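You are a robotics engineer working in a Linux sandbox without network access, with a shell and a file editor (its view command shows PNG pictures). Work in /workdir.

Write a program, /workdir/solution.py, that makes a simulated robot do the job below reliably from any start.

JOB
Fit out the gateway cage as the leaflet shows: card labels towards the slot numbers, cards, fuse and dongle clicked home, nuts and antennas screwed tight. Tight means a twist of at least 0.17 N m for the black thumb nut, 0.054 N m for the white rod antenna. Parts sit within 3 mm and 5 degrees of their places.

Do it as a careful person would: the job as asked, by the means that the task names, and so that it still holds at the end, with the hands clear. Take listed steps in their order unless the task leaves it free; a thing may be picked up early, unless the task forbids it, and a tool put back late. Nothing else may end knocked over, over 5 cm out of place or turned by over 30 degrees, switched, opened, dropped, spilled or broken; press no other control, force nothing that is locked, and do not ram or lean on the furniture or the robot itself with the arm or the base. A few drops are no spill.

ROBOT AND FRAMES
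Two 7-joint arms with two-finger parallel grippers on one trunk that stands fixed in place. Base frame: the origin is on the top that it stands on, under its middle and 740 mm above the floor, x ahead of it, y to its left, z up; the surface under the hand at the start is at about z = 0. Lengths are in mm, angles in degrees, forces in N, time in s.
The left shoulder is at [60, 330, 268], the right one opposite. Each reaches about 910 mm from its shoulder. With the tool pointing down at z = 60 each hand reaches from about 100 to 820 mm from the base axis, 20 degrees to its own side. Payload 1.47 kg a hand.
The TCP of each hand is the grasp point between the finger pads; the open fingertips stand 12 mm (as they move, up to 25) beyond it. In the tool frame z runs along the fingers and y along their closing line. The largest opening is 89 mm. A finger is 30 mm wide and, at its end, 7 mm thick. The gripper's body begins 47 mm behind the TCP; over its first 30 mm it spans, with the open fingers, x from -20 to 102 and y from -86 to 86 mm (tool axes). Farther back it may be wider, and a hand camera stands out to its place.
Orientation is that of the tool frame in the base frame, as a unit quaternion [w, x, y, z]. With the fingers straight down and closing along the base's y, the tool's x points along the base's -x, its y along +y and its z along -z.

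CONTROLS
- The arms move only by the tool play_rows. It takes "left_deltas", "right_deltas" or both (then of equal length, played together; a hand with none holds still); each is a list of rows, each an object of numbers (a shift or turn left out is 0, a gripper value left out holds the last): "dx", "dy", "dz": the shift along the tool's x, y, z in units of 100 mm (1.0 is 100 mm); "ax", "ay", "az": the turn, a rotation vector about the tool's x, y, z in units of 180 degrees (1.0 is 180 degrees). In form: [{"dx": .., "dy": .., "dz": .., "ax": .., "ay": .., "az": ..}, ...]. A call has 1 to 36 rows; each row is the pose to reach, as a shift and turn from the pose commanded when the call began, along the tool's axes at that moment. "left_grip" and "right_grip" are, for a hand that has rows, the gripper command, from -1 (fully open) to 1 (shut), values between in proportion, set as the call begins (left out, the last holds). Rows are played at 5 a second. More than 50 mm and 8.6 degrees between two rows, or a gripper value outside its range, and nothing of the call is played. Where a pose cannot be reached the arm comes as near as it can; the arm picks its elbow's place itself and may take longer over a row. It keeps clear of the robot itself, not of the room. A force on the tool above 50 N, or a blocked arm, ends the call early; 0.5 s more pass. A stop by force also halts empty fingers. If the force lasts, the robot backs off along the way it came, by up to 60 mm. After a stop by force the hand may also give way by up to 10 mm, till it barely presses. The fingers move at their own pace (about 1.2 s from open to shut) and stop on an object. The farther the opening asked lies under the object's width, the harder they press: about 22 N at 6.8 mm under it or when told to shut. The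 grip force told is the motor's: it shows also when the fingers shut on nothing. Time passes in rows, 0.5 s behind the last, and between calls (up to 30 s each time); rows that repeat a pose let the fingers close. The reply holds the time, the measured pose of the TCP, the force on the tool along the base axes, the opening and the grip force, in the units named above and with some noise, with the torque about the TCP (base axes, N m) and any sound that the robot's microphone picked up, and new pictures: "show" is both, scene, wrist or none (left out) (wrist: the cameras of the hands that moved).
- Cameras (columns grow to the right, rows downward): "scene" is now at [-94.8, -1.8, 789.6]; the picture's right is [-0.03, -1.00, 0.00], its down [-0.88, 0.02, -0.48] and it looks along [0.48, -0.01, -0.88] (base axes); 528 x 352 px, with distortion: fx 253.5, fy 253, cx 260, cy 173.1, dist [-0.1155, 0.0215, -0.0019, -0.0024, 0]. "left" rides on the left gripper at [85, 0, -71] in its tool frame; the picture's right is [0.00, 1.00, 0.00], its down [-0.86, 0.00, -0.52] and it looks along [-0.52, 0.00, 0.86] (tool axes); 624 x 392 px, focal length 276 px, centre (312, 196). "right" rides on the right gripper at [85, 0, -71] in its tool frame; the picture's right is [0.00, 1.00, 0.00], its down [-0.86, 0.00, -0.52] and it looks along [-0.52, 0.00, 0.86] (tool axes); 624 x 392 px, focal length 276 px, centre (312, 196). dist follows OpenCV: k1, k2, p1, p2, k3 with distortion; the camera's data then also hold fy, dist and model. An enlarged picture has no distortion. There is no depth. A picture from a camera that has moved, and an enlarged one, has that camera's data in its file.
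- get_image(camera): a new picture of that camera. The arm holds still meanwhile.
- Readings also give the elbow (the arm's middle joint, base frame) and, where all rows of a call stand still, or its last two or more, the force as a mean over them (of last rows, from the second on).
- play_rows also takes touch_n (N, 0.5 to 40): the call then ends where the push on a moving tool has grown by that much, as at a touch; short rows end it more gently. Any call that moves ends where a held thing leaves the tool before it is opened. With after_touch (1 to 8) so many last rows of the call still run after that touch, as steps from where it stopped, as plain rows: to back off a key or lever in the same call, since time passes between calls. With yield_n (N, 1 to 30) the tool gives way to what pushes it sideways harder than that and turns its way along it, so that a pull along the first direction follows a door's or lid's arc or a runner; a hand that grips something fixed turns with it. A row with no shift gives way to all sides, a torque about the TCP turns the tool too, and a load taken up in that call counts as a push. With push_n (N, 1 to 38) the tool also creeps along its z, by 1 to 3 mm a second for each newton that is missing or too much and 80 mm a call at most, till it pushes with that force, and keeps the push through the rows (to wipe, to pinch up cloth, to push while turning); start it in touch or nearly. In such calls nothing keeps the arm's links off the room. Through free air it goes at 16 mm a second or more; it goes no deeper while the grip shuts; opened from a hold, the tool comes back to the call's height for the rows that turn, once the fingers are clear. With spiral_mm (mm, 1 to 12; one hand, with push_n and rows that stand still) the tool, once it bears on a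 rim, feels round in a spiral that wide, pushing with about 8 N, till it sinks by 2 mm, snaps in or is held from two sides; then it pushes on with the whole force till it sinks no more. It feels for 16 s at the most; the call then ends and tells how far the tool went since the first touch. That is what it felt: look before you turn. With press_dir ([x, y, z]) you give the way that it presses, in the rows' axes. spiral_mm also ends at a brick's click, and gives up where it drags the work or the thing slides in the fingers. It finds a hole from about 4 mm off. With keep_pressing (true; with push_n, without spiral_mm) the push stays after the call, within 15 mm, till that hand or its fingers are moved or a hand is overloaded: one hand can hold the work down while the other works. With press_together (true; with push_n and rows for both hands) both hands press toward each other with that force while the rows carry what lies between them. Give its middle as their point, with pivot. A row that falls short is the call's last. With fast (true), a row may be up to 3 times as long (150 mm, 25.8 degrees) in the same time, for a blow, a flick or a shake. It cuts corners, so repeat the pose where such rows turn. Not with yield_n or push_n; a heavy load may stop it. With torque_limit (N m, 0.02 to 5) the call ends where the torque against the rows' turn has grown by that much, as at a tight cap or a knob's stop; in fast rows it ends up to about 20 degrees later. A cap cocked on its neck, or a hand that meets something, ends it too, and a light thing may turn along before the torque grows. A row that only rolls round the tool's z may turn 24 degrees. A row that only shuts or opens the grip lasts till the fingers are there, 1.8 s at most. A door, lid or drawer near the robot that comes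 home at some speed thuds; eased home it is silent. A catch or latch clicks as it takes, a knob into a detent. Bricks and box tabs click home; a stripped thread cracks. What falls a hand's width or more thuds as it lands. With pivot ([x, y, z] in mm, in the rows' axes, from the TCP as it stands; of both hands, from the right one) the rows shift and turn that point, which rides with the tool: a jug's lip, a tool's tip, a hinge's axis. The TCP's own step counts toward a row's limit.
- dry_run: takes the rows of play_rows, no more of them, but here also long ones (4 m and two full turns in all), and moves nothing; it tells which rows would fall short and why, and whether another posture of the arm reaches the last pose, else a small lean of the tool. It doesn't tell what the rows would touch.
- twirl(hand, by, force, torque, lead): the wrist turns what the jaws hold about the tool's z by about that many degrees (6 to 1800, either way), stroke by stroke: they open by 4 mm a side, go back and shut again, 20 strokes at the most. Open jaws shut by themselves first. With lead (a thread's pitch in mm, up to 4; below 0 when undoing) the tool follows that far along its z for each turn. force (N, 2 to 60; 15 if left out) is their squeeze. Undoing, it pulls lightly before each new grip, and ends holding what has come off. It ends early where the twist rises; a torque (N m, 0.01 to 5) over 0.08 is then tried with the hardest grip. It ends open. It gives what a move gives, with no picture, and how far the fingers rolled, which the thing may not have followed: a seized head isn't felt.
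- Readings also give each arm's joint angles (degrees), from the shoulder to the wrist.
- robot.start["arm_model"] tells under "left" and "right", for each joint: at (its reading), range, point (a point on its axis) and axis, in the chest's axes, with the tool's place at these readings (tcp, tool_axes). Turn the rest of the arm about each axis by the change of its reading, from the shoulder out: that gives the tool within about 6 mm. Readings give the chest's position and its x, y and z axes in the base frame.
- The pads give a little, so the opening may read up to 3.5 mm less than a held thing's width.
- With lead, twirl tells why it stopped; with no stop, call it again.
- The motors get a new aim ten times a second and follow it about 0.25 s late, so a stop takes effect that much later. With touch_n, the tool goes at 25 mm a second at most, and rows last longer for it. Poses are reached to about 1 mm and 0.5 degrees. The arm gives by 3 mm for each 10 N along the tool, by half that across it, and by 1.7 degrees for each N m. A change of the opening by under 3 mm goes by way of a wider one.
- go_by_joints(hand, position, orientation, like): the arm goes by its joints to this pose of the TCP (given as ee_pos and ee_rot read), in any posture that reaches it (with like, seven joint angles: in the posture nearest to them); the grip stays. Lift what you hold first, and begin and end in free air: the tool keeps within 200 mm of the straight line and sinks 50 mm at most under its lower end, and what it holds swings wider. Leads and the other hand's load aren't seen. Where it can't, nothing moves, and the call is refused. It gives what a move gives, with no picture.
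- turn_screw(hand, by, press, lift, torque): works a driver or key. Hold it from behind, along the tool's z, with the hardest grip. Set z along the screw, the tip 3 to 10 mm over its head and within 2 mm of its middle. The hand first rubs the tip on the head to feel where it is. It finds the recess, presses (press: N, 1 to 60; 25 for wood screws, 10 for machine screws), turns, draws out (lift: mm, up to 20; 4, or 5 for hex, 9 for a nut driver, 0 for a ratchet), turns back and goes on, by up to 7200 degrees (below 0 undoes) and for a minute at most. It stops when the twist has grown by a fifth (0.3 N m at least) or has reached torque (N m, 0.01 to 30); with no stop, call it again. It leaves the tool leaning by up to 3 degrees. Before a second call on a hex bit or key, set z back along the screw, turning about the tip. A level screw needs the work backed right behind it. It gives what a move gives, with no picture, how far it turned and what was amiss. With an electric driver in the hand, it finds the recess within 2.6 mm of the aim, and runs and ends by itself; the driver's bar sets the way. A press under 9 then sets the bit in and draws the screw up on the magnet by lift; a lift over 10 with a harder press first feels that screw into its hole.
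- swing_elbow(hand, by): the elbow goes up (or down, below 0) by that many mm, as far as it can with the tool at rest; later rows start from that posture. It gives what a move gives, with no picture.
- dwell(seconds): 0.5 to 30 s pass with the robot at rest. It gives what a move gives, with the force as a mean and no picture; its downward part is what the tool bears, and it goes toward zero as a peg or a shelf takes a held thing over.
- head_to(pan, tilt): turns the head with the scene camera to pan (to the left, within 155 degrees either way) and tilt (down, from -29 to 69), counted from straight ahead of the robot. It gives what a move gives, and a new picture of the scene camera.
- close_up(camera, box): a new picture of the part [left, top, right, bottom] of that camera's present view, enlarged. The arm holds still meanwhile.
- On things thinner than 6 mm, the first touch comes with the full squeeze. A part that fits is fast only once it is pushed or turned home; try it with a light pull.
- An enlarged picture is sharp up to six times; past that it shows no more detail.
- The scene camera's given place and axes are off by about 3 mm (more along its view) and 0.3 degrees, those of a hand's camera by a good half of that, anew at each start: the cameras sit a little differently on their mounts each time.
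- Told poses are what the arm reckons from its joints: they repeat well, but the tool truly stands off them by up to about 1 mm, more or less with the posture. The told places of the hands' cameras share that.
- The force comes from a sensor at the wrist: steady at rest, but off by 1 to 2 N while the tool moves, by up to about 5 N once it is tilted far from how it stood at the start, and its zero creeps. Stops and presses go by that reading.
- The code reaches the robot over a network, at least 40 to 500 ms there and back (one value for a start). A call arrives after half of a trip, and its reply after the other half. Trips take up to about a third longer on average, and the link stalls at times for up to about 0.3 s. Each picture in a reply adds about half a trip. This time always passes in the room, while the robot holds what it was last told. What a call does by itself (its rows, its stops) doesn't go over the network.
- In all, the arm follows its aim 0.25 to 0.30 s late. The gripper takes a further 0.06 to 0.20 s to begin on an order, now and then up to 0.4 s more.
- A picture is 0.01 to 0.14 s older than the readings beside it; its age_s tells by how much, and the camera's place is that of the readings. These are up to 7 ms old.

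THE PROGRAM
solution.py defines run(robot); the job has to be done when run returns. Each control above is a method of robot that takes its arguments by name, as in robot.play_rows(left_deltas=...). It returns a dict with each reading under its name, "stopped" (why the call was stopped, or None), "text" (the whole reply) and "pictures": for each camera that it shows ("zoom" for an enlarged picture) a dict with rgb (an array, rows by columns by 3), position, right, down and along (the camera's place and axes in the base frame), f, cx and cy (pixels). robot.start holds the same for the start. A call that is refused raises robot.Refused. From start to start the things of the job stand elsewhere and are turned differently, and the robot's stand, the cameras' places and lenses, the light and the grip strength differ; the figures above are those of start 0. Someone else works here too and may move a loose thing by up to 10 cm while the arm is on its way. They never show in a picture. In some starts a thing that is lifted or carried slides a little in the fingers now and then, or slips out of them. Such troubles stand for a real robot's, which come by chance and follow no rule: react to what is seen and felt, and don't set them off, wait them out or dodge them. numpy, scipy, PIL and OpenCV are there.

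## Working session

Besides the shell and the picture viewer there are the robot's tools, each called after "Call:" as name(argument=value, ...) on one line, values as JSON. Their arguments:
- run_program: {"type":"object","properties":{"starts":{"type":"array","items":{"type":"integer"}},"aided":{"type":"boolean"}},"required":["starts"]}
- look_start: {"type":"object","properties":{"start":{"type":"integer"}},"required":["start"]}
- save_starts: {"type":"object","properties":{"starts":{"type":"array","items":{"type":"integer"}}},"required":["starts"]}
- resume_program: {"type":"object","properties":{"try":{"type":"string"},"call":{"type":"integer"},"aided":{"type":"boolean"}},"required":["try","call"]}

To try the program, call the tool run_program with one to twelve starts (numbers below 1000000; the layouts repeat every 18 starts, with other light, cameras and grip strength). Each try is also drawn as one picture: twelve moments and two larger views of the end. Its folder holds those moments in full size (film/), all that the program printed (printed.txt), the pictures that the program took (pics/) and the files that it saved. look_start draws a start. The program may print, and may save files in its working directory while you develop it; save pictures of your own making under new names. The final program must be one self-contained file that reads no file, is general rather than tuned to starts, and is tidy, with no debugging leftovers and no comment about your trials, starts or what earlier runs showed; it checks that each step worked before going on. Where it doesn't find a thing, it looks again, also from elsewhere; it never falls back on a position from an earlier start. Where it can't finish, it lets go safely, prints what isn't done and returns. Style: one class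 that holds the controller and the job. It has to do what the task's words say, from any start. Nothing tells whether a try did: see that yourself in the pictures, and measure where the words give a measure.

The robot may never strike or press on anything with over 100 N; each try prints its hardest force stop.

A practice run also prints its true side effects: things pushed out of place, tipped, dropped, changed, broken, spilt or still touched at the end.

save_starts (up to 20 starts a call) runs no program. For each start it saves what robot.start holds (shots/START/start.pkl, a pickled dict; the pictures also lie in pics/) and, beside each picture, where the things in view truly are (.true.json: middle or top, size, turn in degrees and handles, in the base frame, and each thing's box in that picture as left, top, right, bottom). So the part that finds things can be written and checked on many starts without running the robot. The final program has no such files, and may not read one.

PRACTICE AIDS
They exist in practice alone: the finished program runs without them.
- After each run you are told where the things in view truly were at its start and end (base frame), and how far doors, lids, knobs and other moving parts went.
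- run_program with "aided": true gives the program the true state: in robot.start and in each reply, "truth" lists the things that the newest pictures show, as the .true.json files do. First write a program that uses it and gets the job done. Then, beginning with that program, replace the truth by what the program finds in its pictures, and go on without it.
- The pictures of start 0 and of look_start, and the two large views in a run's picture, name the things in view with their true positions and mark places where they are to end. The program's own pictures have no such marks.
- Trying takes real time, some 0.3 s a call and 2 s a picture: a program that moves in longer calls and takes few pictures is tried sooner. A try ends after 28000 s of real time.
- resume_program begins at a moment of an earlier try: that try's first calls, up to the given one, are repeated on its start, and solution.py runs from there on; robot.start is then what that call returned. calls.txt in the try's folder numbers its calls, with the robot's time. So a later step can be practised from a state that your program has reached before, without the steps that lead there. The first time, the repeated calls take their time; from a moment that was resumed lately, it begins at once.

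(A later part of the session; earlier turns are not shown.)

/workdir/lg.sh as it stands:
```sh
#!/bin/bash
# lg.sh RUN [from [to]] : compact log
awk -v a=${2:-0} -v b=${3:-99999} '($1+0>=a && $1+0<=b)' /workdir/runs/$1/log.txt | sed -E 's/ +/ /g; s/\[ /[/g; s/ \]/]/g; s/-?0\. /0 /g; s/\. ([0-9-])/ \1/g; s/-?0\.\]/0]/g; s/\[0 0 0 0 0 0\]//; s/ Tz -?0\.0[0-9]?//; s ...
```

```bash
cd /workdir; cat src/40_handling.py
```

```text
    # ------------------------------------------------------------ choosing grasps

    def seat_of(self, thing):
        return self.cage.pose @ thing.seat

    def fitting_cost(self, hand, thing, grasps, widths):
        """How awkward it is to set a thing into its seat with each grasp; infinite where it can't be done."""
        tools = self.seat_of(thing) @ like_turns(thing.kind, 45)[:, None] @ grasps
        others = self.surroundings(thing)
        room = np.array([gap(hands_at(turned, widths, 7), others, 4) for turned in tools])
        cost = np.where(room > 0.8, 3 * (4 - room), np.inf)
        free = tools[room > 0.8]
        cost[room > 0.8] += self.postures(hand, np.array([free, shift(z=110) @ free]))[1].max(0).min(-1)
        return cost.min(0)

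    def final_costs(self, hand, thing):
        """The same for all the grasps that a thing has; on its thread it has to be held along its axis."""
        grasps = grasps_of(thing.kind)
        cost, distinct = grasps.final.copy(), grasps.poses[:len(grasps.final)]
        if self.on_thread(thing):
            cost[slant(distinct) + norm(distinct[:, :2, 3]) > 1] = np.inf
        index = np.flatnonzero(np.isfinite(cost))
        cost[index] += self.fitting_cost(hand, thing, grasps.poses[index], grasps.width[index])
        return np.resize(cost, len(grasps.poses))

    def pick_options(self, thing):
        """Ways to grasp a thing with either hand, best first by the cost of all that has to follow.

        The more tries have failed, the more is left to chance.
        """
        grasps, others, found = grasps_of(thing.kind), self.surroundings(thing), []
        finals = {hand: self.final_costs(hand, thing) for hand in HANDS}
        tools, chance = thing.pose @ grasps.poses, 10 * max(thing.tries - 2, 0)
        cost = grasps.cost + 0.008 * slant(tools) ** 2 + tools[:, :3, Z] @ self.random.normal(0, chance, 3)
        for failed in thing.failed:
            cost += 40 * np.exp(-np.add(*apart(failed, tools)) / 20)
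        least = cost + np.minimum(np.minimum(*finals.values()), HANDOVER + 15)
        order = np.flatnonzero(slant(tools) < 62)
        order = order[np.argsort(least[order])]
        stroke = turn(Z, np.arange(0, 151 if self.on_thread(thing) else 1, 25))
        load = joined([hand_boxes(16), *moved(stroke[1:] @ shift(z=20), grown(hand_boxes(16)[-5:], [3, 3, 25]))])
        for first in range(0, len(order), 600):
            index = order[first:first + 600]
            if found and found[0].cost < least[index[0]] + 20:
                break
            spares = np.array([14, 6])
            room = np.array([gap(hands_at(tools[index], grasps.width[index], spare, 25), others, 5) for spare in spares])
            cramped = np.where(room > 0.7, (5 - room) ** 2 + 14 - spares[:, None], np.inf)
            free = np.isfinite(cramped.min(0))
            index, spare, cramped = index[free], spares[cramped.argmin(0)[free]], cramped.min(0)[free]
            before = tools[index] @ shift(z=-STANDOFF)
            chains = np.stack([shift(z=np.maximum(CRUISE + 35 - before[:, Z, 3], 25)) @ before, tools[index],
                               shift(z=max(CRUISE - foot(thing.shape, thing.pose), 50)) @ tools[index]], 1)
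            chains = np.hstack([chains, tools[index, None] @ stroke[2::2]])
            for hand in HANDS if len(index) else ():
                onward = finals[hand][index]
                if not self.in_line(thing):
                    passing = passing_costs(grasps, index[onward > HANDOVER], finals[OTHER[hand]])[index]
                    onward = np.minimum(onward, np.minimum(HANDOVER + passing, REGRASP + 0.8 * slant(grasps.poses[index])))
                penalty = cost[index] + cramped + onward + 3 * chance * (hand == HANDS[thing.tries % 2])
                for option in itertools.islice(self.options(hand, chains, penalty, load), 40):
                    option.grasp = one_grasp(grasps, index[option.index], spare[option.index])
                    found.append(option)
            found.sort(key=lambda option: option.cost)
        return found

    def second_grasps(self, giver):
        """The best grasps, each from another direction, that a held thing leaves free for the other hand to fit it with."""
        held = self.held[giver]
        grasps = grasps_of(held.thing.kind)
        cost = grasps.cost + self.final_costs(OTHER[giver], held.thing)
        index = np.flatnonzero(np.isfinite(cost))
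        cost[index] += sharing_costs(grasps, index, inv(held.mount), held.width)
        index = np.argsort(cost)[:np.isfinite(cost).sum()]
        firsts = np.unique(grasps.poses[index, :3, :3].round(1) + 0.0, axis=0, return_index=True)[1]
        return [Record(**vars(one_grasp(grasps, k, 10)), cost=cost[k]) for k in index[np.sort(firsts)][:8]]

    def meetings(self, giver):
        """Yields postures in which both hands can be at the held thing, low over a clear part of the table."""
        taker, held, grasps = OTHER[giver], self.held[giver], self.second_grasps(giver)
        fixed = joined([self.surroundings(), CLUTTER])
        spots = np.array([shift(x, y, z) for x in (220, 290, 360, 430) for y in range(-200, 201, 100) for z in (190, 250)])
        over_cage = 120 - gap(moved(spots, boxes((-1, 1, -1, 1, -300, 0))), moved(self.cage.pose, CAGE.solid), 120)
        aims = np.array([turn(Z, heading + (-90 if giver == "left" else 90)) @ turn(Y, 90 + dip) @ turn(Z, roll)
                         for heading in (-35, 0, 35) for dip in (25, 45, 65) for roll in range(0, 360, 30)])
        tools = (spots[:, None] @ aims).reshape(-1, 4, 4)
        cost = self.postures(giver, tools)[1].min(-1) + np.repeat(0.2 * over_cage + 0.1 * spots[:, Z, 3], len(aims))
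        cost[lowest_point(moved(tools, self.load_boxes(giver))) < CRUISE - 8] = np.inf
        index = np.argsort(cost)[:1000]
        takes = (tools[index] @ held.mount)[:, None] @ np.array([grasp.pose for grasp in grasps]).reshape(-1, 4, 4)
        cost = cost[index, None] + self.postures(taker, takes)[1].min(-1) + [grasp.cost for grasp in grasps]
        for flat in np.argsort(cost, axis=None)[:min(np.isfinite(cost).sum(), 300)]:
            i, k = np.unravel_index(flat, cost.shape)
            give, take = tools[index[i]], takes[i, k]
            giving = next(self.options(giver, np.array([[give, give @ shift(z=-60)]])), None)
            if giving:
                around = joined([fixed, self.arm_boxes(giver, giving.joints[0])[0]])
                chain = np.array([[take @ shift(z=-50), take]])
                taking = next(self.options(taker, chain, 0, hand_boxes(grasps[k].opening), around), None)
                if taking:
                    yield giving, taking, grasps[k]

    def ready_to_fit(self, hand):
        held = self.held[hand]
        grasp = inv(held.mount) @ shift(z=-0.8)
        return slant(grasp) < 56 and self.fitting_cost(hand, held.thing, grasp[None], held.width)[0] < np.inf

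    # ------------------------------------------------------------ picking up, handing over, putting down

    def grasp(self, thing, views):
        """Takes hold of a thing where the views show it; gives the hand, or None if there is no way to it."""
        for option in self.pick_options(thing)[:80:8]:
            hand, grasp = option.hand, option.grasp
            self.park(OTHER[hand])
            self.grip(hand, grasp.opening)
            if self.travel(hand, option.joints[0]):
                thing.failed.append(thing.pose @ grasp.pose)
                self.insist(self.glide(hand, thing.pose @ grasp.pose @ shift(z=-STANDOFF), pace=10, touch_n=8))
                self.last_look(hand, thing, views)
                self.seize(hand, thing, grasp)
                thing.failed.pop()
                return hand
        return None

    def last_look(self, hand, thing, views):
        """Makes sure, from just before a grasp, that the thing is still where the views showed it."""
        view, before = self.view_thing(hand, thing, any_colour=True), thing.pose
        thing.pose = self.judge(thing, views + [view], (3, 3, 3, 3, 3, 3), (2, 1, 0.5)).pose
        result = self.judge(thing, [view], (0.5, 0.5, 0.5, 0.5, 0.5, 0.5), (1, 0.5, 0.3))
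        if result.total > 30 and result.score < 0.3 or max(apart(before, result.pose)) > 15:
            raise RuntimeError(f"the {thing.name} has moved")
        thing.pose = result.pose

    def seize(self, hand, thing, grasp):
        goal = thing.pose @ grasp.pose
        self.insist(self.glide(hand, goal @ shift(z=8 - STANDOFF), touch_n=8))
        idle = self.force(hand)[Z]
        stopped = self.glide(hand, goal, pace=3, touch_n=5)["stopped"]
        if max(apart(self.tool(hand), goal)) > 3:
            self.draw_back(hand, STANDOFF)
            raise RuntimeError(f"the fingers didn't get round the {thing.name}")
        if stopped:
            self.draw_back(hand, 1)
        elif apart(self.tool(hand), goal)[0] > 0.5:
            self.glide(hand, goal)
        self.grip(hand, 0)
        if not max(grasp.width - 4, EMPTY) < self.opening(hand) < max(grasp.width + 2.5, 7):
            self.grip(hand, grasp.opening)
            self.draw_back(hand, STANDOFF)
            raise RuntimeError(f"the fingers missed the {thing.name}")
        error = untwist(inv(self.tool(hand)) @ goal) * [1, 0, 1, 0, 1, 0]
        self.held[hand] = Record(thing=thing, mount=twist(error) @ inv(grasp.settled), width=grasp.width, idle=idle)

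    def draw_back(self, hand, distance):
        self.glide(hand, self.tool(hand) @ shift(z=-distance), pace=10)

    def let_go(self, hand, back):
        """Opens the fingers a little and draws them back along themselves."""
        held, self.held[hand] = self.held[hand], None
        held.thing.pose = self.tool(hand) @ held.mount
        self.grip(hand, held.width + 8)
        self.draw_back(hand, back)

    def lift(self, hand):
        """Lifts what a hand has grasped, unless it is a standing card that proves to be wedged."""
        held, start = self.held[hand], self.tool(hand)
        thing, held.thing.lifted = held.thing, True
        self.glide(hand, shift(z=10) @ start, pace=4, rest=3, touch_n=10)
        if held.idle - self.force(hand)[Z] > HEAVIEST and "card" in thing.kind and thing.pose[Z, Z] > 0.9:
            self.glide(hand, start, pace=3, touch_n=8)
            self.let_go(hand, STANDOFF)
            self.pry_loose(hand, thing)
            raise RuntimeError(f"the {thing.name} was wedged and has to be grasped anew")
        self.insist(self.glide(hand, shift(z=40) @ start, pace=4, touch_n=20))
        self.rise(hand)
        self.check_hold(hand)

    def pry_loose(self, hand, thing):
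        """Frees a card from a tray's rim by tilting it to its free side under a light pull, and lays it down."""
        tray = min(self.trays, key=lambda tray: np.inf if tray.pose is None else apart(tray.pose, thing.pose)[0])
        room = gap(moved(thing.pose @ shift(8 * np.array(SIDES), 0, 8), thing.shape.solid), self.surroundings(thing))
        edge = thing.pose @ shift(z=-CAGE_DEPTH)
        step, utmost = edge @ turn(Y, SIDES[room.argmax()] * np.array([2, 30])) @ inv(edge)
        across = shift(z=5) @ turn(Z, [90, -90]) @ turn(X, 180) @ shift(z=-fingertip(HANDLE_WIDTH))
        self.rise(hand)
        option = self.take_up(self.options(hand, np.array([shift(z=60), np.eye(4), utmost]) @ thing.pose @ across[:, None]))
        if not (option and tray.pose is not None and self.hold_tray_down(tray, option)):
            raise RuntimeError(f"there is no way to free the {thing.name}")
        pose = across[option.index]
        self.seize(hand, thing, Record(pose=pose, settled=pose, width=HANDLE_WIDTH, opening=self.opening(hand)))
        for _ in range(18):
            self.glide(hand, step @ self.tool(hand), pace=1, push_n=6, press_dir=self.tool(hand)[Z, :3].tolist())
            strain = norm(self.force(hand))
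            loose = foot(thing.shape, self.tool(hand) @ self.held[hand].mount) - edge[Z, 3] > 8 + 2 * strain
            if loose or strain > 33:
                break
        if not loose:
            self.glide(hand, option.poses[1], pace=3, touch_n=35)
            self.let_go(hand, STANDOFF)
        self.draw_back(OTHER[hand], 150)
        self.free_hands()
        if not self.inspect(tray):
            self.search_table()

    def hold_tray_down(self, tray, work):
        """Presses the idle hand's fingertips on a tray, near the other one's work; tells whether it did."""
        hand = OTHER[work.hand]
        spots = tray.pose @ shift(*np.mgrid[-100:101:20, -105:106:15], 16).reshape(-1, 1, 4, 4)
        tools = np.vstack(spots @ [turn(Z, heading) @ turn(Y, 180 - tilt) @ turn(Z, roll) @ shift(z=-fingertip(0))
                                   for heading in range(0, 360, 45) for tilt in (8, 20) for roll in (0, 90, 270)])
        busy = joined(part for joints in work.joints for part in self.arm_boxes(work.hand, joints))
        others = joined([self.surroundings(), busy])
        tools = tools[np.concatenate([gap(hands_at(some, 0, 0, 50), others, 5) for some in np.array_split(tools, 12)]) > 3]
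        cost = 0.5 * norm(tools[:, :2, 3] - work.poses[1, :2, 3]) + slant(tools)
        self.grip(hand, 0)
        option = self.take_up(self.options(hand, np.stack([tools @ shift(z=-150), tools], 1), cost,
                                           obstacles=joined([others, CLUTTER]), most=20000))
        if option:
            self.insist(self.glide(hand, option.poses[1], pace=10, touch_n=6))
            self.glide(hand, shift(z=-15) @ option.poses[1], pace=2, touch_n=4)
            self.play(hand, np.zeros((4, 6)), push_n=33, keep_pressing=True)
        return bool(option)

    def check_hold(self, hand):
        """Sees how a thing now sits in the fingers, in which it may have slid downhill and swung."""
        held = self.held[hand]
        thing = held.thing
        thing.pose = self.tool(hand) @ held.mount
        held.view = self.view_thing(hand, thing, 8, any_colour=True)
        tool, others = self.tool(hand), self.surroundings(part="opaque")
        proof = evidence(thing.shape, [held.view])
        downhill = shift(z=fingertip(held.width) - 8) @ turn(Y, np.degrees(np.arctan2(-tool[Z, X], -tool[Z, Z])))

        def attempt(slide, across, scales):
            mount = downhill @ slide @ inv(downhill) @ held.mount
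            return fit(thing.shape, tool @ mount, proof, others, (across, 0.3, 2, 0.7, 5, 2), scales, 1500, inv(mount) @ downhill)

        best = attempt(np.eye(4), 0.05 if thing.kind in SMALL else 1, (1.5, 0.7, 0.3, 0.2))
        if best.score < 0.7:
            slides = [shift(z=z) @ turn(Y, angle) for z in (0, 5, 10) for angle in (0, -8, 8, -18, 18, -30, 30)]
            best = max([best] + [attempt(slide, 0.5, (4, 2, 1, 0.5, 0.2)) for slide in slides],
                       key=lambda result: result.score + 0.08 * (result is best))
        if best.score < 0.4:
            raise RuntimeError(f"the {thing.name} isn't in the fingers as it should be")
        thing.pose = self.right_way_round(thing, best.pose, proof, others)
        held.mount = inv(tool) @ thing.pose

    def hand_over(self, giver):
        """Passes a thing to the other hand, in a grasp to fit it with; gives that hand."""
        taker, thing = OTHER[giver], self.held[giver].thing
        for giving, taking, grasp in itertools.islice(self.meetings(giver), 0, 20, 5):
            if self.travel(giver, giving.joints[0]):
                self.grip(taker, grasp.opening)
                if self.travel(taker, taking.joints[0]):
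                    break
        else:
            raise RuntimeError(f"the {thing.name} has to be grasped anew")
        self.check_hold(giver)
        self.insist(self.glide(taker, thing.pose @ grasp.pose @ shift(z=-STANDOFF), touch_n=8))
        self.last_look(taker, thing, [self.held[giver].view])
        self.seize(taker, thing, grasp)
        self.let_go(giver, 60)
        self.park(giver)
        self.check_hold(taker)
        return taker

    def resting_lean(self, hand):
        """How to hold the tool to lay its thing down: as upright as the thing can rest, else in the nearest way."""
        held = self.held[hand]
        kind = held.thing.kind
        leans = np.vstack([turn(Y, side * tilt) @ like_turns(kind) @ inv(held.mount)
                           for tilt, _ in rests(kind)[0] if tilt or "card" not in kind for side in SIDES])
        lean = leans[np.argmin(np.maximum(slant(leans) - 52, 0) - 0.01 * (leans @ held.mount)[:, Z, Z] + 1e-5 * slant(leans))]
        lean = twist([0, 0, 0, *unit(np.cross(lean[:3, Z], [0, 0, -1])) * np.radians(max(slant(lean) - 42, 0))]) @ lean
        middle = placed(lean @ held.mount, held.thing.shape.centre[None])[0]
        return shift(*-middle[:2], -lowest_point(moved(lean, self.load_boxes(hand)))) @ lean

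    def put_down(self, hand):
        """Sets the held thing down on a clear part of the table; after failed tries, where both hands reach it."""
        thing, (low, high) = self.held[hand].thing, self.table
        spots = shift(*np.mgrid[low[X] + 140:high[X] - 200:25, low[Y] + 290:high[Y] - 290:25]).reshape(-1, 1, 4, 4)
        spots = np.vstack(spots @ turn(Z, np.arange(0, 360, 90)))
        tools = spots @ self.resting_lean(hand)
        room = gap(moved(tools, self.load_boxes(hand)), self.surroundings()[1:], 60)
        cost = np.where(room > 8, 2 * (60 - room), np.inf)
        cost += np.minimum(self.postures(OTHER[hand], spots @ shift(z=40) @ turn(X, 180))[1].min(-1), 60 * thing.tries)
        self.park(OTHER[hand])
        if not self.take_up(self.options(hand, np.stack([shift(z=CRUISE) @ tools, tools], 1), cost)):
            raise RuntimeError(f"there is no place to put the {thing.name} down")
        self.set_down(hand)

    def set_down(self, hand):
        """Lowers the held thing till it touches, and lets go of it."""
        on_table = shift(z=-lowest_point(moved(self.tool(hand), self.load_boxes(hand)))) @ self.tool(hand)
        if not self.glide(hand, shift(z=10) @ on_table, pace=6, touch_n=5)["stopped"]:
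            self.glide(hand, shift(z=-15) @ on_table, pace=1.5, touch_n=3)
        self.let_go(hand, STANDOFF)
        self.rise(hand)

    def move_aside(self, thing):
        hand = self.grasp(thing, self.locate(thing))
        if hand:
            self.lift(hand)
            self.put_down(hand)
        return bool(hand)

    def neighbours(self, thing, lift):
        """The loose parts with how near they come to a thing that is lifted that much, the nearest first."""
        body = moved(shift(z=lift) @ thing.pose, thing.shape.opaque)[None]
        return sorted(((gap(body, moved(other.pose, other.shape.opaque))[0], other) for other in self.steps
                       if other.pose is not None and other is not thing), key=lambda pair: pair[0])
```

```bash
cd /workdir; cat src/30_looking.py
```

```text
    # ------------------------------------------------------------ looking

    def size_up_room(self):
        """Finds the table's edges, which have walls and a shelf beside them, and the leaflet."""
        pictures = [straightened(self.call("head_to", pan=pan, tilt=58)["pictures"]["scene"]) for pan in (40, 0, -40)]
        self.table = low, high = table_corners(pictures)
        self.room = joined([boxes((-900, 1200, -1500, 1500, -50, 0), (high[X], 1200, -1500, 1500, 0, 1500),
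                                  (-900, 1200, high[Y] - 5, 1500, 0, 1500), (low[X] + 200, 1200, -1500, low[Y] - 35, 0, 1500)),
                            grown(moved(leaflet_pose(pictures, low, high), LEAFLET.solid), 8),
                            grown(joined([MAST] + [moved(shift(*arm.shoulder), COLUMN) for arm in self.arms.values()]), 3)])

    def snap(self, hand, points=None, margin=10.0):
        """A picture from a hand's camera, enlarged round the points if there are any."""
        if points is None:
            picture = self.call("get_image", camera=hand)["pictures"][hand]
        else:
            self.call("dwell", seconds=0.5)
            whole = self.robot.start["pictures"][hand]
            size = np.array(whole["rgb"].shape[1::-1])
            local = placed(inv(self.tool(hand) @ HAND_CAMERA), points)
            scale = whole["f"] / np.maximum(local[:, Z:], 30)
            uv = [whole["cx"], whole["cy"]] + scale * local[:, :2]
            low, high = np.clip((uv - margin * scale).min(0), 0, size), np.clip((uv + margin * scale).max(0), 0, size)
            half = size / 2 * np.clip(((high - low) / size).max(), 0.2, 0.98)
            middle = np.clip((low + high) / 2, half, size - half)
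            box = np.round([middle - half, middle + half]).astype(int).ravel().tolist()
            picture = self.call("close_up", camera=hand, box=box)["pictures"]["zoom"]
        blockers = joined([moved(self.tool(hand), grown(finger_boxes(self.opening(hand)), 0.7)),
                           *self.arm_boxes(OTHER[hand])])
        return Record(hand=hand, picture=picture, blockers=blockers)

    def view_of(self, shot):
        arm = self.arms[shot.hand]
        if arm.gains is None:
            arm.gains = white_balance([shot.picture, self.robot.start["pictures"][shot.hand]])
        return make_view(shot.picture, camera_pose(shot.picture) @ arm.camera_error, arm.gains, shot.blockers)

    def view_thing(self, hand, thing, margin=10.0, any_colour=False):
        """An enlarged view of a thing; close to the hand its edges may count whatever shade and sheen make of them."""
        view = self.view_of(self.snap(hand, placed(thing.pose, thing.shape.edges.point), margin))
        view.edge_colours |= any_colour * (2 ** len(COLOURS) - 1)
        return view

    def aim_camera(self, target, eyes, penalty, worst=150.0):
        """Brings a camera to the best of the eye points, facing the target; gives its hand, or None."""
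        cameras = shift(*eyes.T)
        cameras[:, :3, :3] = Rotation.from_rotvec(np.pi * unit(unit(target - eyes) + [1e-6, 0, 1])).as_matrix()
        rolls = np.array([turn(Z, roll) @ turn(X, -pitch) for roll in range(0, 360, 30) for pitch in (3, 14)])
        chains = (cameras[:, None] @ rolls @ inv(HAND_CAMERA)).reshape(-1, 1, 4, 4)
        for hand in HANDS[::1 if target[Y] > 0 else -1]:
            options = self.options(hand, chains, np.repeat(penalty, len(rolls)))
            options = list(itertools.islice(itertools.takewhile(lambda option: option.cost < worst, options), 17))
            if options:
                self.park(OTHER[hand])
                if self.take_up(options):
                    return hand
        return None

    def survey(self, low, high):
        """Pictures from above of a part of the table."""
        xs, ys = (np.linspace(low[k], high[k], int((high[k] - low[k]) / 175) + 2) for k in (X, Y))
        offsets = np.array([(x, y, 340) for x in (-170, -85, 0, 85) for y in (-100, 0, 100)], float)
        shots = []
        for row, y in enumerate(ys):
            for x in xs[::1 if row % 2 else -1]:
                target = np.array([x, y, 0])
                hand = self.aim_camera(target, target + offsets, 0.25 * norm(offsets[:, :2]), 75)
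                if hand:
                    shots.append(self.snap(hand))
        return shots

    def close_views(self, thing, count):
        """Enlarged views of a thing from directions that differ and show much of it."""
        middle, views = middle_of(thing), []
        tilt, heading, distance = (values.ravel() for values in np.meshgrid(
            (10, 24, 36), range(0, 360, 30), np.array([245, 295]) + max(thing.shape.radius - 80, 0)))
        directions = (turn(Z, heading) @ turn(Y, tilt))[:, :3, Z]
        eyes = middle + distance[:, None] * directions
        points = placed(thing.pose, self.random.permutation(thing.shape.edges.point)[:80])
        others = self.surroundings(thing, part="opaque")
        penalty = np.array([70 * hidden(eye, points, others).mean() for eye in eyes]) + 15 * (tilt < 20) + 0.1 * distance - 24
        penalty += self.random.uniform(0, 12, len(eyes))
        for _ in range(count):
            hand = self.aim_camera(middle, eyes, penalty)
            if hand:
                views.append(self.view_thing(hand, thing, 14))
                penalty += 120 * np.maximum(directions @ unit(views[-1].eye - middle) - 0.7, 0)
        return views

    def right_way_round(self, thing, pose, proof, others):
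        """The pose of a card or a tray, or its half turn, by all that was seen of it so far."""
        if thing.kind.endswith(("card", "tray")):
            thing.facing += np.subtract(*[telltales(thing, turned, proof, others) for turned in pose @ turn(Z, [0, 180])])
            pose, thing.facing = pose @ turn(Z, 180 * (thing.facing < 0)), min(abs(thing.facing), 20)
        return pose

    def judge(self, thing, views, slack, scales):
        """Fits a thing to views from where it is thought to be; a small one that fits badly may have tumbled."""
        shape, others = thing.shape, self.surroundings(thing, part="opaque")
        proof = evidence(shape, views, middle_of(thing), shape.radius + 12)
        best = fit(shape, thing.pose, proof, others, slack, scales, 1500)
        if thing.kind in SMALL and scales[0] > 2 and best.score < 0.7:
            tumbles = twist(np.pad(Rotation.random(60, self.random).as_rotvec(), ((0, 0), (3, 0))))
            best = max([best] + [fit(shape, pose, proof, others, (8, 8, 8, 20, 20, 20), scales, 400)
                                 for pose in best.pose @ shift(*shape.centre) @ tumbles @ shift(*-shape.centre)],
                       key=lambda result: merit(shape, result, views, others) + 0.05 * (result is best))
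        best.merit = merit(shape, best, views, others)
        best.pose = self.right_way_round(thing, best.pose, proof, others)
        return best

    def inspect(self, thing):
        """Looks closely where a thing is thought to be; corrects its pose and gives the views, if it is there."""
        views = self.close_views(thing, 2)
        result = self.judge(thing, views, loose_slack(thing.kind), (5, 2.5, 1.2, 0.6, 0.3))
        if result.merit < (FAIR_IF_SMALL if thing.kind in SMALL else FAIR) or foot(thing.shape, result.pose) < -5:
            return None
        thing.pose = result.pose
        return views

    def pick_out(self, thing, volume, views):
        """Settles on the likeliest place of a thing in a survey, after a closer look where that is in doubt."""
        others, refuted = self.surroundings(thing), []
        twins = [placed(self.seat_of(twin) if twin.fitted else twin.pose, twin.shape.centre[None])[0] for twin in self.things
                 if twin.kind == thing.kind and twin is not thing and (twin.fitted or twin.pose is not None)]

        def apart_from(places):
            return all(norm(middle_of(thing) - place) > 8 for place in places)

        for candidate in candidates(thing, volume, views, others):
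            thing.pose, thing.facing = candidate.pose, 0.0
            if candidate.merit > 0.15 and len(refuted) < 4 and apart_from(refuted + twins):
                refuted.append(middle_of(thing))
                if thing.kind in LEVEL:
                    thing.pose = levelled(self.judge(thing, views, loose_slack(thing.kind), (2, 1)).pose)
                if thing.kind in LEVEL or candidate.merit > SURE or self.inspect(thing) and apart_from(twins):
                    return True
        thing.pose = None
        return False

    def volume_of(self, views, low, high):
        return look_volume(views, *np.clip([low, high], *self.table + [[15], [-15]]), self.surroundings(part="opaque"))

    def find_cage(self, views):
        known = self.cage.pose
        if not self.pick_out(self.cage, self.volume_of(views, *self.table), views):
            self.cage.pose = known
            raise RuntimeError("the cage isn't to be seen")
        self.cage_moved = False

    def find_all(self, shots):
        """Finds anew, in a survey of the whole table, all things that show."""
        views = [self.view_of(shot) for shot in shots]
        loose = self.trays + sorted((thing for thing in self.steps if not thing.fitted),
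                                    key=lambda thing: PLAINEST_FIRST.index(thing.kind))
        known = [thing.pose for thing in loose]
        for thing in loose:
            thing.pose = None
        self.find_cage(views)
        for _, group in itertools.groupby(zip(loose, known), lambda pair: pair[0].kind in SMALL):
            volume = self.volume_of(views, *self.table)
            for thing, pose in group:
                thing.pose = pose
                self.pick_out(thing, volume, views)

    def calibrate(self, hand):
        """Finds how a camera sits on its hand, from views of the cage as the wrist rolls."""
        over = shift(*self.cage.pose[:2, 3], 215) @ turn(Z, np.arange(0, 360, 30)) @ turn(X, 180)
        chains = np.vstack([shift(x, 0, z) @ over for x in (0, -40, 40) for z in (0, 40)])[:, None]
        sweep = boxes((-115, 115, -115, 115, -130, -60), (-60, 60, -60, 60, -60, 25))
        self.park(OTHER[hand])
        for option in itertools.islice(self.options(hand, chains, np.repeat([0, 5, 5, 10, 5, 10], 12), sweep), 1):
            views = [self.view_thing(hand, self.cage) for roll in (-150, -90, -30, 30, 90, 150)
                     if self.travel(hand, np.append(option.joints[0][:6], roll))]
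            self.arms[hand].camera_error, self.cage.pose = mount_error(
                CAGE, levelled(self.cage.pose), evidence(CAGE, views), boxes(), (5, 5, 0.5, 0.1, 0.1, 3))

    def take_stock(self):
        """Surveys the table, calibrates the cameras and finds all things that show."""
        self.size_up_room()
        for hand in HANDS:
            self.grip(hand, 0)
        shots = self.survey(*self.table + [[130, 170], [-130, -170]])
        for hand, arm in self.arms.items():
            arm.gains = white_balance([shot.picture for shot in shots if shot.hand == hand] + [self.robot.start["pictures"][hand]])
        self.find_cage([self.view_of(shot) for shot in shots])
        for hand in HANDS:
            self.calibrate(hand)
        self.find_all(shots)

    def search_table(self):
        self.find_all(self.survey(*self.table + [[110], [-110]] + self.random.uniform(-30, 30, (2, 2))))

    def search_around(self, thing):
        """Searches the part of the table where a thing last was; tells whether it is there."""
        centre, thing.pose = middle_of(thing)[:2], None
        shots = self.survey(*np.clip([centre - 110, centre + 110], *self.table + [[110], [-110]]))
        views = [self.view_of(shot) for shot in shots]
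        return self.pick_out(thing, self.volume_of(views, centre - 240, centre + 240), views)

    def locate(self, thing):
        """Close views of a thing: where it was, else around there, else anywhere on the table."""
        for last in (False, True):
            for twin in self.steps:
                if thing.pose is None and twin.kind == thing.kind:
                    thing.pose, twin.pose = twin.pose, None
            views = thing.pose is not None and (self.inspect(thing) or self.search_around(thing) and self.inspect(thing))
            if views:
                return views
            if not last:
                self.search_table()
        raise RuntimeError(f"the {thing.name} isn't to be seen")
```

```bash
cd /workdir; for r in runs/029* runs/032*; do b=$(basename $r); echo "== $b"; W=170 ./lg.sh $b | awk '/PART/{p=$4} (p=="antenna"||p=="nut"||p=="fuse"||p=="dongle") && (/ OFF /||/spiral/){print p, $0}' | sed -E 's/ @ \[[^]]*\]//; s/the (left|right) tool went since the first touch//' | awk '{ if ($0 ~ /spiral/) {print prev; print $0; getline; print $0} prev=$0 }'; done | cut -c1-150
```

```text
== 029_start18
fuse 1030 1983 OFF [0 -0.3 7.1 0.2 0 0]
fuse 1031 1989 r  {push_n: 8, spiral_mm: 3.5} F [0.6 -0.7 -0.4] w 14.0 28.1 | row 4 (right hand): it sank and bears again, or is held from two sides [
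fuse 1031 1989 OFF [-0.2 -0.7 1.8 -0.1 -0.2 0]
dongle 1076 2055 OFF [0.2 -0.4 6.7 0.1 0.2 -0.3]
dongle 1077 2062 l  {push_n: 8, spiral_mm: 3.5} F [0.2 -0.8 0.5] w 18.0 27.8 | row 4 (left hand): it sank and bears again, or is held from two sides [
dongle 1077 2062 OFF [-0.1 -0.5 1.3 -0.5 0.9 -0.7]
== 029_start22
dongle 1006 2004 OFF [0.1 0.5 6.5 0 -0.1 0]
dongle 1007 2013 r  {push_n: 8, spiral_mm: 3.5} F [-1.2 0.3 0.5] w 8.8 27.7 | row 4 (right hand): it sank and bears again, or is held from two sides [
dongle 1007 2013 OFF [-0.4 0.9 0.2 0 -0.2 0.6]
antenna 1049 2077 OFF [0.4 -0.5 4.2 -0.2 -0.1 0]
antenna 1050 2086 r  {push_n: 8, spiral_mm: 3.5} F [-3.4 -0.1 1.] w 12.8 27.6 | row 4 (right hand): it sank and bears again, or is held from two sides
antenna 1050 2086 OFF [0 -0.5 4.3 0.4 0.1 0]
== 029_start23
nut 781 1460 OFF [0.2 -0.2 11.9 -0.2 -0.1 0]
nut 782 1478 l  {push_n: 8, spiral_mm: 3.5} F [0.3 -4.8 10.5] w 22.3 27.4 | [: [-1.6, 2.5, -0.9]]
nut 782 1478 OFF [-2.1 -0.2 4.3 1.3 -1.1 0]
fuse 936 2056 OFF [-0.1 -0.3 7.3 -0.2 -0.3 0]
fuse 937 2060 r  {push_n: 8, spiral_mm: 3.5} F [-0.4 -0.1 1.1] w 14.0 27.8 | row 4 (right hand): it sank and bears again, or is held from two sides [t
fuse 937 2060 OFF [0 -0.8 1.2 -0.5 -0.1 0]
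dongle 980 2136 OFF [0.2 0.4 7.3 -0.1 -0.4 -0.2]
dongle 981 2142 r  {push_n: 8, spiral_mm: 3.5} F [0.2 0.2 -0.4] w 9.4 27.9 | row 4 (right hand): it sank and bears again, or is held from two sides [t
dongle 981 2142 OFF [0.6 0.1 1.7 -0.3 0.1 1.]
antenna 1021 2210 OFF [0.2 -0.4 5.1 -0.4 0.1 0]
antenna 1022 2217 r  {push_n: 8, spiral_mm: 3.5} F [0.3 1.9 0.1] w 13.0 27.3 | row 4 (right hand): it sank and bears again, or is held from two sides 
antenna 1022 2217 OFF [-0.1 0.8 4.6 -0.9 1.1 0]
== 029_start25
dongle 1022 1818 OFF [0.1 -0.5 6.4 0.1 -0.1 -0.1]
dongle 1023 1825 l  {push_n: 8, spiral_mm: 3.5} F [-0.4 -1.6 -1.5] w 8.8 22.2 | row 4 (left hand): it sank and bears again, or is held from two sides 
dongle 1023 1825 OFF [0.1 -0.5 1.1 0.4 0.4 -0.2]
antenna 1212 2220 OFF [0.2 0.2 4 0.1 -0.2 0]
antenna 1213 2227 l  {push_n: 8, spiral_mm: 3.5} F [0.8 -1.6 -0.5] w 12.5 21.3 | row 4 (left hand): it sank and bears again, or is held from two sides
antenna 1213 2227 OFF [0.1 -0.1 4.5 -0.8 -0.4 0]
== 029_start27
== 029_start29
== 029_start34
fuse 881 1962 OFF [0.4 -0.3 10.2 0.1 -0.1 0]
fuse 882 1968 r  {push_n: 8, spiral_mm: 3.5} F [0.4 -1.5 -0.4] w 13.6 27.0 | row 4 (right hand): it sank and bears again, or is held from two sides [t
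fuse 882 1968 OFF [0 -0.5 0.6 -0.8 -0.4 0]
dongle 923 2038 OFF [-0.2 0.6 6.3 0 0.2 0]
dongle 924 2046 r  {push_n: 8, spiral_mm: 3.5} F [0.1 -0.7 -2.9] w 9.3 27.1 | row 4 (right hand): it sank and bears again, or is held from two sides [
dongle 924 2046 OFF [0.4 0.5 1.1 0.5 0.9 0.1]
== 029_start35
dongle 955 1822 OFF [0.3 0.5 7 -0.3 0.3 0]
dongle 956 1828 r  {push_n: 8, spiral_mm: 3.5} F [-0.5 0 0.6] w 9.2 27.8 | row 4 (right hand): it sank and bears again, or is held from two sides [the
dongle 956 1828 OFF [0.4 0.7 1.9 0.4 0.2 0.1]
== 032_start37
fuse 917 1754 OFF [0.4 -0.2 7.4 -0.1 0.1 0]
fuse 918 1761 l  {push_n: 8, spiral_mm: 3.5} F [1.2 -0.6 -1.2] w 13.6 27.4 | row 4 (left hand): it sank and bears again, or is held from two sides [th
fuse 918 1761 OFF [-0.2 0.9 1.6 -0.6 0.2 0]
dongle 961 1823 OFF [0.1 0 6.7 0 -0.1 -0.1]
dongle 962 1830 r  {push_n: 8, spiral_mm: 3.5} F [-0.2 -0.7 0.5] w 9.2 28.0 | row 4 (right hand): it sank and bears again, or is held from two sides [
dongle 962 1830 OFF [0.3 0.1 1.7 -0.4 0 1.2]
== 032_start38
fuse 861 1569 OFF [0.4 -0.4 7.1 -0.1 -0.4 0]
fuse 862 1574 l  {push_n: 8, spiral_mm: 3.5} F [0.8 -0.8 -1.5] w 13.6 28.5 | row 4 (left hand): it sank and bears again, or is held from two sides [th
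fuse 862 1574 OFF [0.6 -0.5 0.5 -0.3 -0.4 0]
dongle 908 1635 OFF [0.8 -1 9.8 -0.1 -0.4 0]
dongle 909 1644 r  {push_n: 8, spiral_mm: 3.5} F [1 -0.8 0.1] w 9.2 27.7 | row 4 (right hand): it sank and bears again, or is held from two sides [the
dongle 909 1644 OFF [0.1 0.9 2.4 0.1 -0.2 0.9]
antenna 951 1704 OFF [0.1 -0.5 5.1 0.1 0.1 0]
antenna 952 1722 l  {push_n: 8, spiral_mm: 3.5} F [-5.9 0.1 9.2] w 12.4 27.7 Tz 0.1 | [: [0.1, 0.4, -0.1]]
antenna 952 1722 OFF [0.4 -0.5 4.9 0.2 -0.3 0]
antenna 1022 1959 OFF [0.8 0.2 6.3 0.3 -0.4 0]
antenna 1023 1966 l  {push_n: 8, spiral_mm: 3.5} F [3 0.1 0.6] w 12.8 27.9 | row 4 (left hand): it sank and bears again, or is held from two sides [th
antenna 1023 1966 OFF [0.2 -0.4 4.2 0.2 -0.7 0]
== 032_start39
dongle 919 1670 OFF [0.4 0.6 6.9 0.5 -0.3 0.1]
dongle 920 1676 r  {push_n: 8, spiral_mm: 3.5} F [-0.1 0 0.8] w 9.1 27.9 | row 4 (right hand): it sank and bears again, or is held from two sides [the
dongle 920 1676 OFF [0.8 0.8 1.8 0.7 -0.2 0.9]
antenna 1058 2022 OFF [-0.1 -0.3 4.4 0.1 -0.2 0]
antenna 1059 2028 l  {push_n: 8, spiral_mm: 3.5} F [1.5 -1.9 -1.3] w 12.3 27.7 | row 4 (left hand): it sank and bears again, or is held from two sides
antenna 1059 2028 OFF [-0.1 -0.2 4.7 -1.1 -0.9 0]
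== 032_start42
dongle 930 1712 OFF [0.2 0.7 6.4 0.4 -0.2 0]
dongle 931 1717 r  {push_n: 8, spiral_mm: 3.5} F [0.1 0.4 -0.2] w 9.2 27.9 | row 4 (right hand): it sank and bears again, or is held from two sides [t
dongle 931 1717 OFF [0 0.6 1.7 0.4 -0.3 0.5]
antenna 973 1776 OFF [0.3 0.2 4.1 -0.1 0.1 0]
antenna 974 1782 r  {push_n: 8, spiral_mm: 3.5} F [0 -0.6 1.3] w 12.8 28.3 | row 4 (right hand): it sank and bears again, or is held from two sides [t
antenna 974 1782 OFF [0.7 -0.1 4.3 -0.4 0.3 0]
antenna 1118 2137 OFF [-0.4 0.6 6.7 0.1 -0.2 0]
antenna 1119 2144 l  {push_n: 8, spiral_mm: 3.5} F [1.2 -1.8 2.2] w 12.4 27.7 | row 4 (left hand): it sank and bears again, or is held from two sides 
antenna 1119 2144 OFF [-1.4 0.8 7.1 0.4 1.2 0]
antenna 1258 2358 OFF [0.4 0.3 4.1 0.3 -0.1 0]
antenna 1259 2364 r  {push_n: 8, spiral_mm: 3.5} F [1.4 0.4 0.5] w 12.8 28.0 | row 4 (right hand): it sank and bears again, or is held from two sides 
antenna 1259 2364 OFF [-0.4 -0.4 4.3 1.1 0.8 0]
== 032_start44
fuse 895 1665 OFF [0 -0.7 7.1 -0.2 0.2 0]
fuse 896 1670 l  {push_n: 8, spiral_mm: 3.5} F [-0.3 -0.4 -0.4] w 13.7 27.7 | row 4 (left hand): it sank and bears again, or is held from two sides [t
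fuse 896 1670 OFF [0.3 -0.5 1 -0.4 -0.3 0]
dongle 939 1730 OFF [0 -0.1 7.2 -0.3 -0.1 0.3]
dongle 940 1737 l  {push_n: 8, spiral_mm: 3.5} F [0.3 -0.7 -1.] w 18.1 28.1 | row 4 (left hand): it sank and bears again, or is held from two sides [t
dongle 940 1737 OFF [-0.3 -0.2 2 0 -1 -0.8]
antenna 1008 1835 OFF [0 0.4 4.2 0.1 0.1 0]
antenna 1009 1841 r  {push_n: 8, spiral_mm: 3.5} F [2.5 -0.9 -0.1] w 12.7 27.8 | row 4 (right hand): it sank and bears again, or is held from two side
antenna 1009 1841 OFF [0.1 -0.2 3.7 -0.1 0.7 0]
antenna 1193 2242 OFF [0.4 0.3 4.7 0.1 -0.1 0]
antenna 1194 2259 r  {push_n: 8, spiral_mm: 3.5} F [-11.7 9 8.] w 12.7 28.2 | [: [-0.7, -1.8, 0.0]]
antenna 1194 2259 OFF [0.7 -0.7 4.4 -0.1 0.9 0]
== 032_start45
nut 835 1266 OFF [0.2 0.5 13.1 0.6 -0.5 0]
nut 836 1274 r  {push_n: 8, spiral_mm: 3.5} F [2 1.1 1.5] w 22.0 26.8 | row 4 (right hand): it sank and bears again, or is held from two sides [the ri
nut 836 1274 OFF [-0.1 1.3 5.4 0.6 -0.5 0]
dongle 1028 1841 OFF [0.1 0.4 6.5 -0.1 0.1 0.2]
dongle 1029 1847 r  {push_n: 8, spiral_mm: 3.5} F [1.1 0.6 -0.1] w 9.3 26.9 | row 4 (right hand): it sank and bears again, or is held from two sides [
dongle 1029 1847 OFF [0.6 0.3 1.6 -0.1 0.2 0.6]
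== 032_start47
dongle 1108 2163 OFF [0.1 0.1 7 0.1 -0.2 0]
dongle 1109 2171 l  {push_n: 8, spiral_mm: 3.5} F [0 -0.8 -0.9] w 8.8 28.0 | row 4 (left hand): it sank and bears again, or is held from two sides [th
dongle 1109 2171 OFF [0.3 -0.2 1.4 -0.1 -0.2 -0.4]
antenna 1152 2242 OFF [0.2 -0.4 4 -0.5 -0.1 0]
antenna 1153 2249 l  {push_n: 8, spiral_mm: 3.5} F [0.5 1.3 1.1] w 12.7 27.5 | row 4 (left hand): it sank and bears again, or is held from two sides [
antenna 1153 2249 OFF [0.3 0.2 3.9 -0.8 0.3 0]
antenna 1225 2502 OFF [0 -0.2 4.5 0.1 -0.1 0]
antenna 1226 2520 l  {push_n: 8, spiral_mm: 3.5} F [-11.9 -4.9 9.9] w 12.7 28.0 | [: [2.0, 4.8, -0.5]]
antenna 1226 2520 OFF [1.1 -5.8 3.9 -0.3 -0.2 0]
== 032_start49
dongle 936 1687 OFF [-0.1 -0.2 7.5 -0.3 0.1 -0.3]
dongle 937 1693 l  {push_n: 8, spiral_mm: 3.5} F [1.5 -2.8 0.8] w 9.0 27.5 | row 4 (left hand): it sank and bears again, or is held from two sides [th
dongle 937 1693 OFF [0.3 -0.5 2.6 0 0.5 -0.3]
antenna 1104 2059 OFF [-0.2 0.3 4.4 0 0.2 0]
antenna 1105 2066 l  {push_n: 8, spiral_mm: 3.5} F [1 -2.1 1.5] w 12.8 28.0 | row 4 (left hand): it sank and bears again, or is held from two sides [t
antenna 1105 2066 OFF [-0.6 -0.1 4.8 -1 0.9 0]
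== 032_start50
dongle 1059 2168 OFF [0 0.4 6.1 -0.1 0.3 0.5]
dongle 1060 2175 l  {push_n: 8, spiral_mm: 3.5} F [0.6 0.4 -0.5] w 8.8 21.6 | row 4 (left hand): it sank and bears again, or is held from two sides [t
dongle 1060 2175 OFF [0.5 0.1 0.3 0 0.6 0.5]
antenna 1131 2295 OFF [0.2 -0.3 4.7 -0.1 -0.1 0]
antenna 1132 2306 l  {push_n: 8, spiral_mm: 3.5} F [-0.1 -0.7 -0.1] w 12.7 21.8 | row 4 (left hand): it sank and bears again, or is held from two side
antenna 1132 2306 OFF [-0.1 0.6 4.5 -0.7 -0.4 0]
antenna 1206 2569 OFF [-0.1 0.1 4 0 0.1 0]
antenna 1207 2586 l  {push_n: 8, spiral_mm: 3.5} F [-3.9 4 9.9] w 12.7 21.9 | [: [0.4, -0.2, -0.3]]
antenna 1207 2586 OFF [-1.7 -0.2 3.5 -0.1 0.6 0]
== 032_start51
dongle 998 1747 OFF [-0.2 -0.1 7.9 0.1 0.2 -0.5]
dongle 999 1754 l  {push_n: 8, spiral_mm: 3.5} F [0 -0.2 0.5] w 9.0 27.7 | row 4 (left hand): it sank and bears again, or is held from two sides [the 
dongle 999 1754 OFF [-0.1 -0.1 2.8 0.7 0.6 -0.6]
antenna 1042 1812 OFF [0.4 0 4.3 0 -0.3 0]
antenna 1043 1819 l  {push_n: 8, spiral_mm: 3.5} F [-0.5 -0.3 0.9] w 12.8 28.0 | row 4 (left hand): it sank and bears again, or is held from two sides
antenna 1043 1819 OFF [-0.3 -0.2 5 -0.8 -0.9 0]
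```

```bash
cd /workdir; for k in antenna nut; do echo $k; for r in runs/029* runs/032*; do b=$(basename $r); ./lg.sh $b | awk -v k=$k '/PART/{p=$4} p==k && /touch_n: 4/{getline; if ($0 ~ /OFF/) printf "%s,%s,%s  ", $4,$5,$6}'; done; echo; done; grep -h "stop" runs/032_start45/log.txt | head -5 | cut -c1-250; grep -n -i "force" runs/032_start45/log.txt | head -5 | cut -c1-250
```

```text
antenna
[0.1,0.3,3.6  [0.6,-0.1,3.4  [0.4,-0.5,4.2  [0.2,0.1,3.5  [0.2,-0.4,5.1  [-0.5,0.2,3.7  [-0.6,0.1,3.2  [0.2,0.2,4  [0.2,-0.4,3.8  [0.9,-0.4,3.6  [-0.2,0,3.7  [0.3,-0.2,3.2  [-0.9,0.1,4  [0.2,0.2,3.2  [0.1,-0.5,5.1  [0.8,0.2,6.3  [0,0,3.8  [-0.1,-0.3,4.4  [0.3,0.2,4.1  [-0.4,0.6,6.7  [0.4,0.3,4.1  [0,0.4,4.2  [0.4,0.3,4.7  [0.1,-0.5,3.3  [-0.5,-0.1,3.4  [0.2,-0.4,4  [0,-0.2,4.5  [0.1,-0.5,3.4  [-0.2,0.3,4.4  [0.2,-0.3,4.7  [-0.1,0.1,4  [0.4,0,4.3  [0.2,-0.6,3.9  
nut
[0.3,0.5,5.4  [-0.2,-0.6,4.8  [0.4,0.1,5  [-1.1,0.4,5  [0.2,-0.2,11.9  [0.3,0.2,5.3  [0.1,0.3,4.3  [-0.3,0.7,5.7  [-0.3,-0.3,4.5  [-1.6,-0.7,4.8  [0.6,0,5.1  [0.3,0.1,4.9  [0,0.3,5  [-0.1,0.8,5.5  [0.2,-0.3,4.4  [0.2,-0.4,4.8  [0,0.5,4.7  [0.8,-0.5,4.8  [1,-0.4,4.2  [-0.1,-0.4,4.7  [-0.5,0.1,4.8  [-0.3,-0.1,4.4  [0.4,-0.2,4.5  [-0.2,-0.4,4.8  [0.2,0.5,13.1  [-0.4,-0.3,4.6  [0.4,-0.8,4.4  [0.2,0,4.7  [-0.3,-0.4,5.7  [0.1,-0.6,5.7  [0.4,0.3,4.3  [0.2,0.1,4.4  [-0.5,0,5.1  [0.7,0.1,6.2  
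549 836  . go_b r [ 30.  36.   1.  60.  -6.  73. -51.] {} @ [659.7  -1.4 280. ] F [ 0.6 -1.1  1.8] w 15.5 0.1 Tz 0.03 | stopped (right hand): the force on the tool passed its limit at 50 N (the readings are from after the stop) ['stops so far: 1, the
549 836 SAY a move was stopped: stopped (right hand): the force on the tool passed its limit at 50 N (the readings are from after the stop); the commanded pose is now the measured one
550 839  . go_b r [-23. -32.  -0.  72.  -1. 115. -50.] {} @ [ 262.3 -423.9  665. ] F [ 0.1 -0.6  1. ] w 16.1 0.1 Tz 0.03 |  ['stops so far: 1, the hardest at 50 N']
551 841  . go_b l [ 7. 25.  1. 96. 26. 61. 27.] {} @ [623.5 174.1 161.3] F [ 1.1 -0.3  0.5] w 38.1 0.1 Tz -0.09 |  ['stops so far: 1, the hardest at 50 N']
554 844  . go_b l [15. 18.  3. 89.  4. 71. 15.] {} @ [601.1 135.4 257.7] F [ 0.4 -0.4  0.2] w 38.1 0.1 Tz -0.01 |  ['stops so far: 1, the hardest at 50 N']
465:549 836  . go_b r [ 30.  36.   1.  60.  -6.  73. -51.] {} @ [659.7  -1.4 280. ] F [ 0.6 -1.1  1.8] w 15.5 0.1 Tz 0.03 | stopped (right hand): the force on the tool passed its limit at 50 N (the readings are from after the stop) ['stops so far: 1,
466:549 836 SAY a move was stopped: stopped (right hand): the force on the tool passed its limit at 50 N (the readings are from after the stop); the commanded pose is now the measured one
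```

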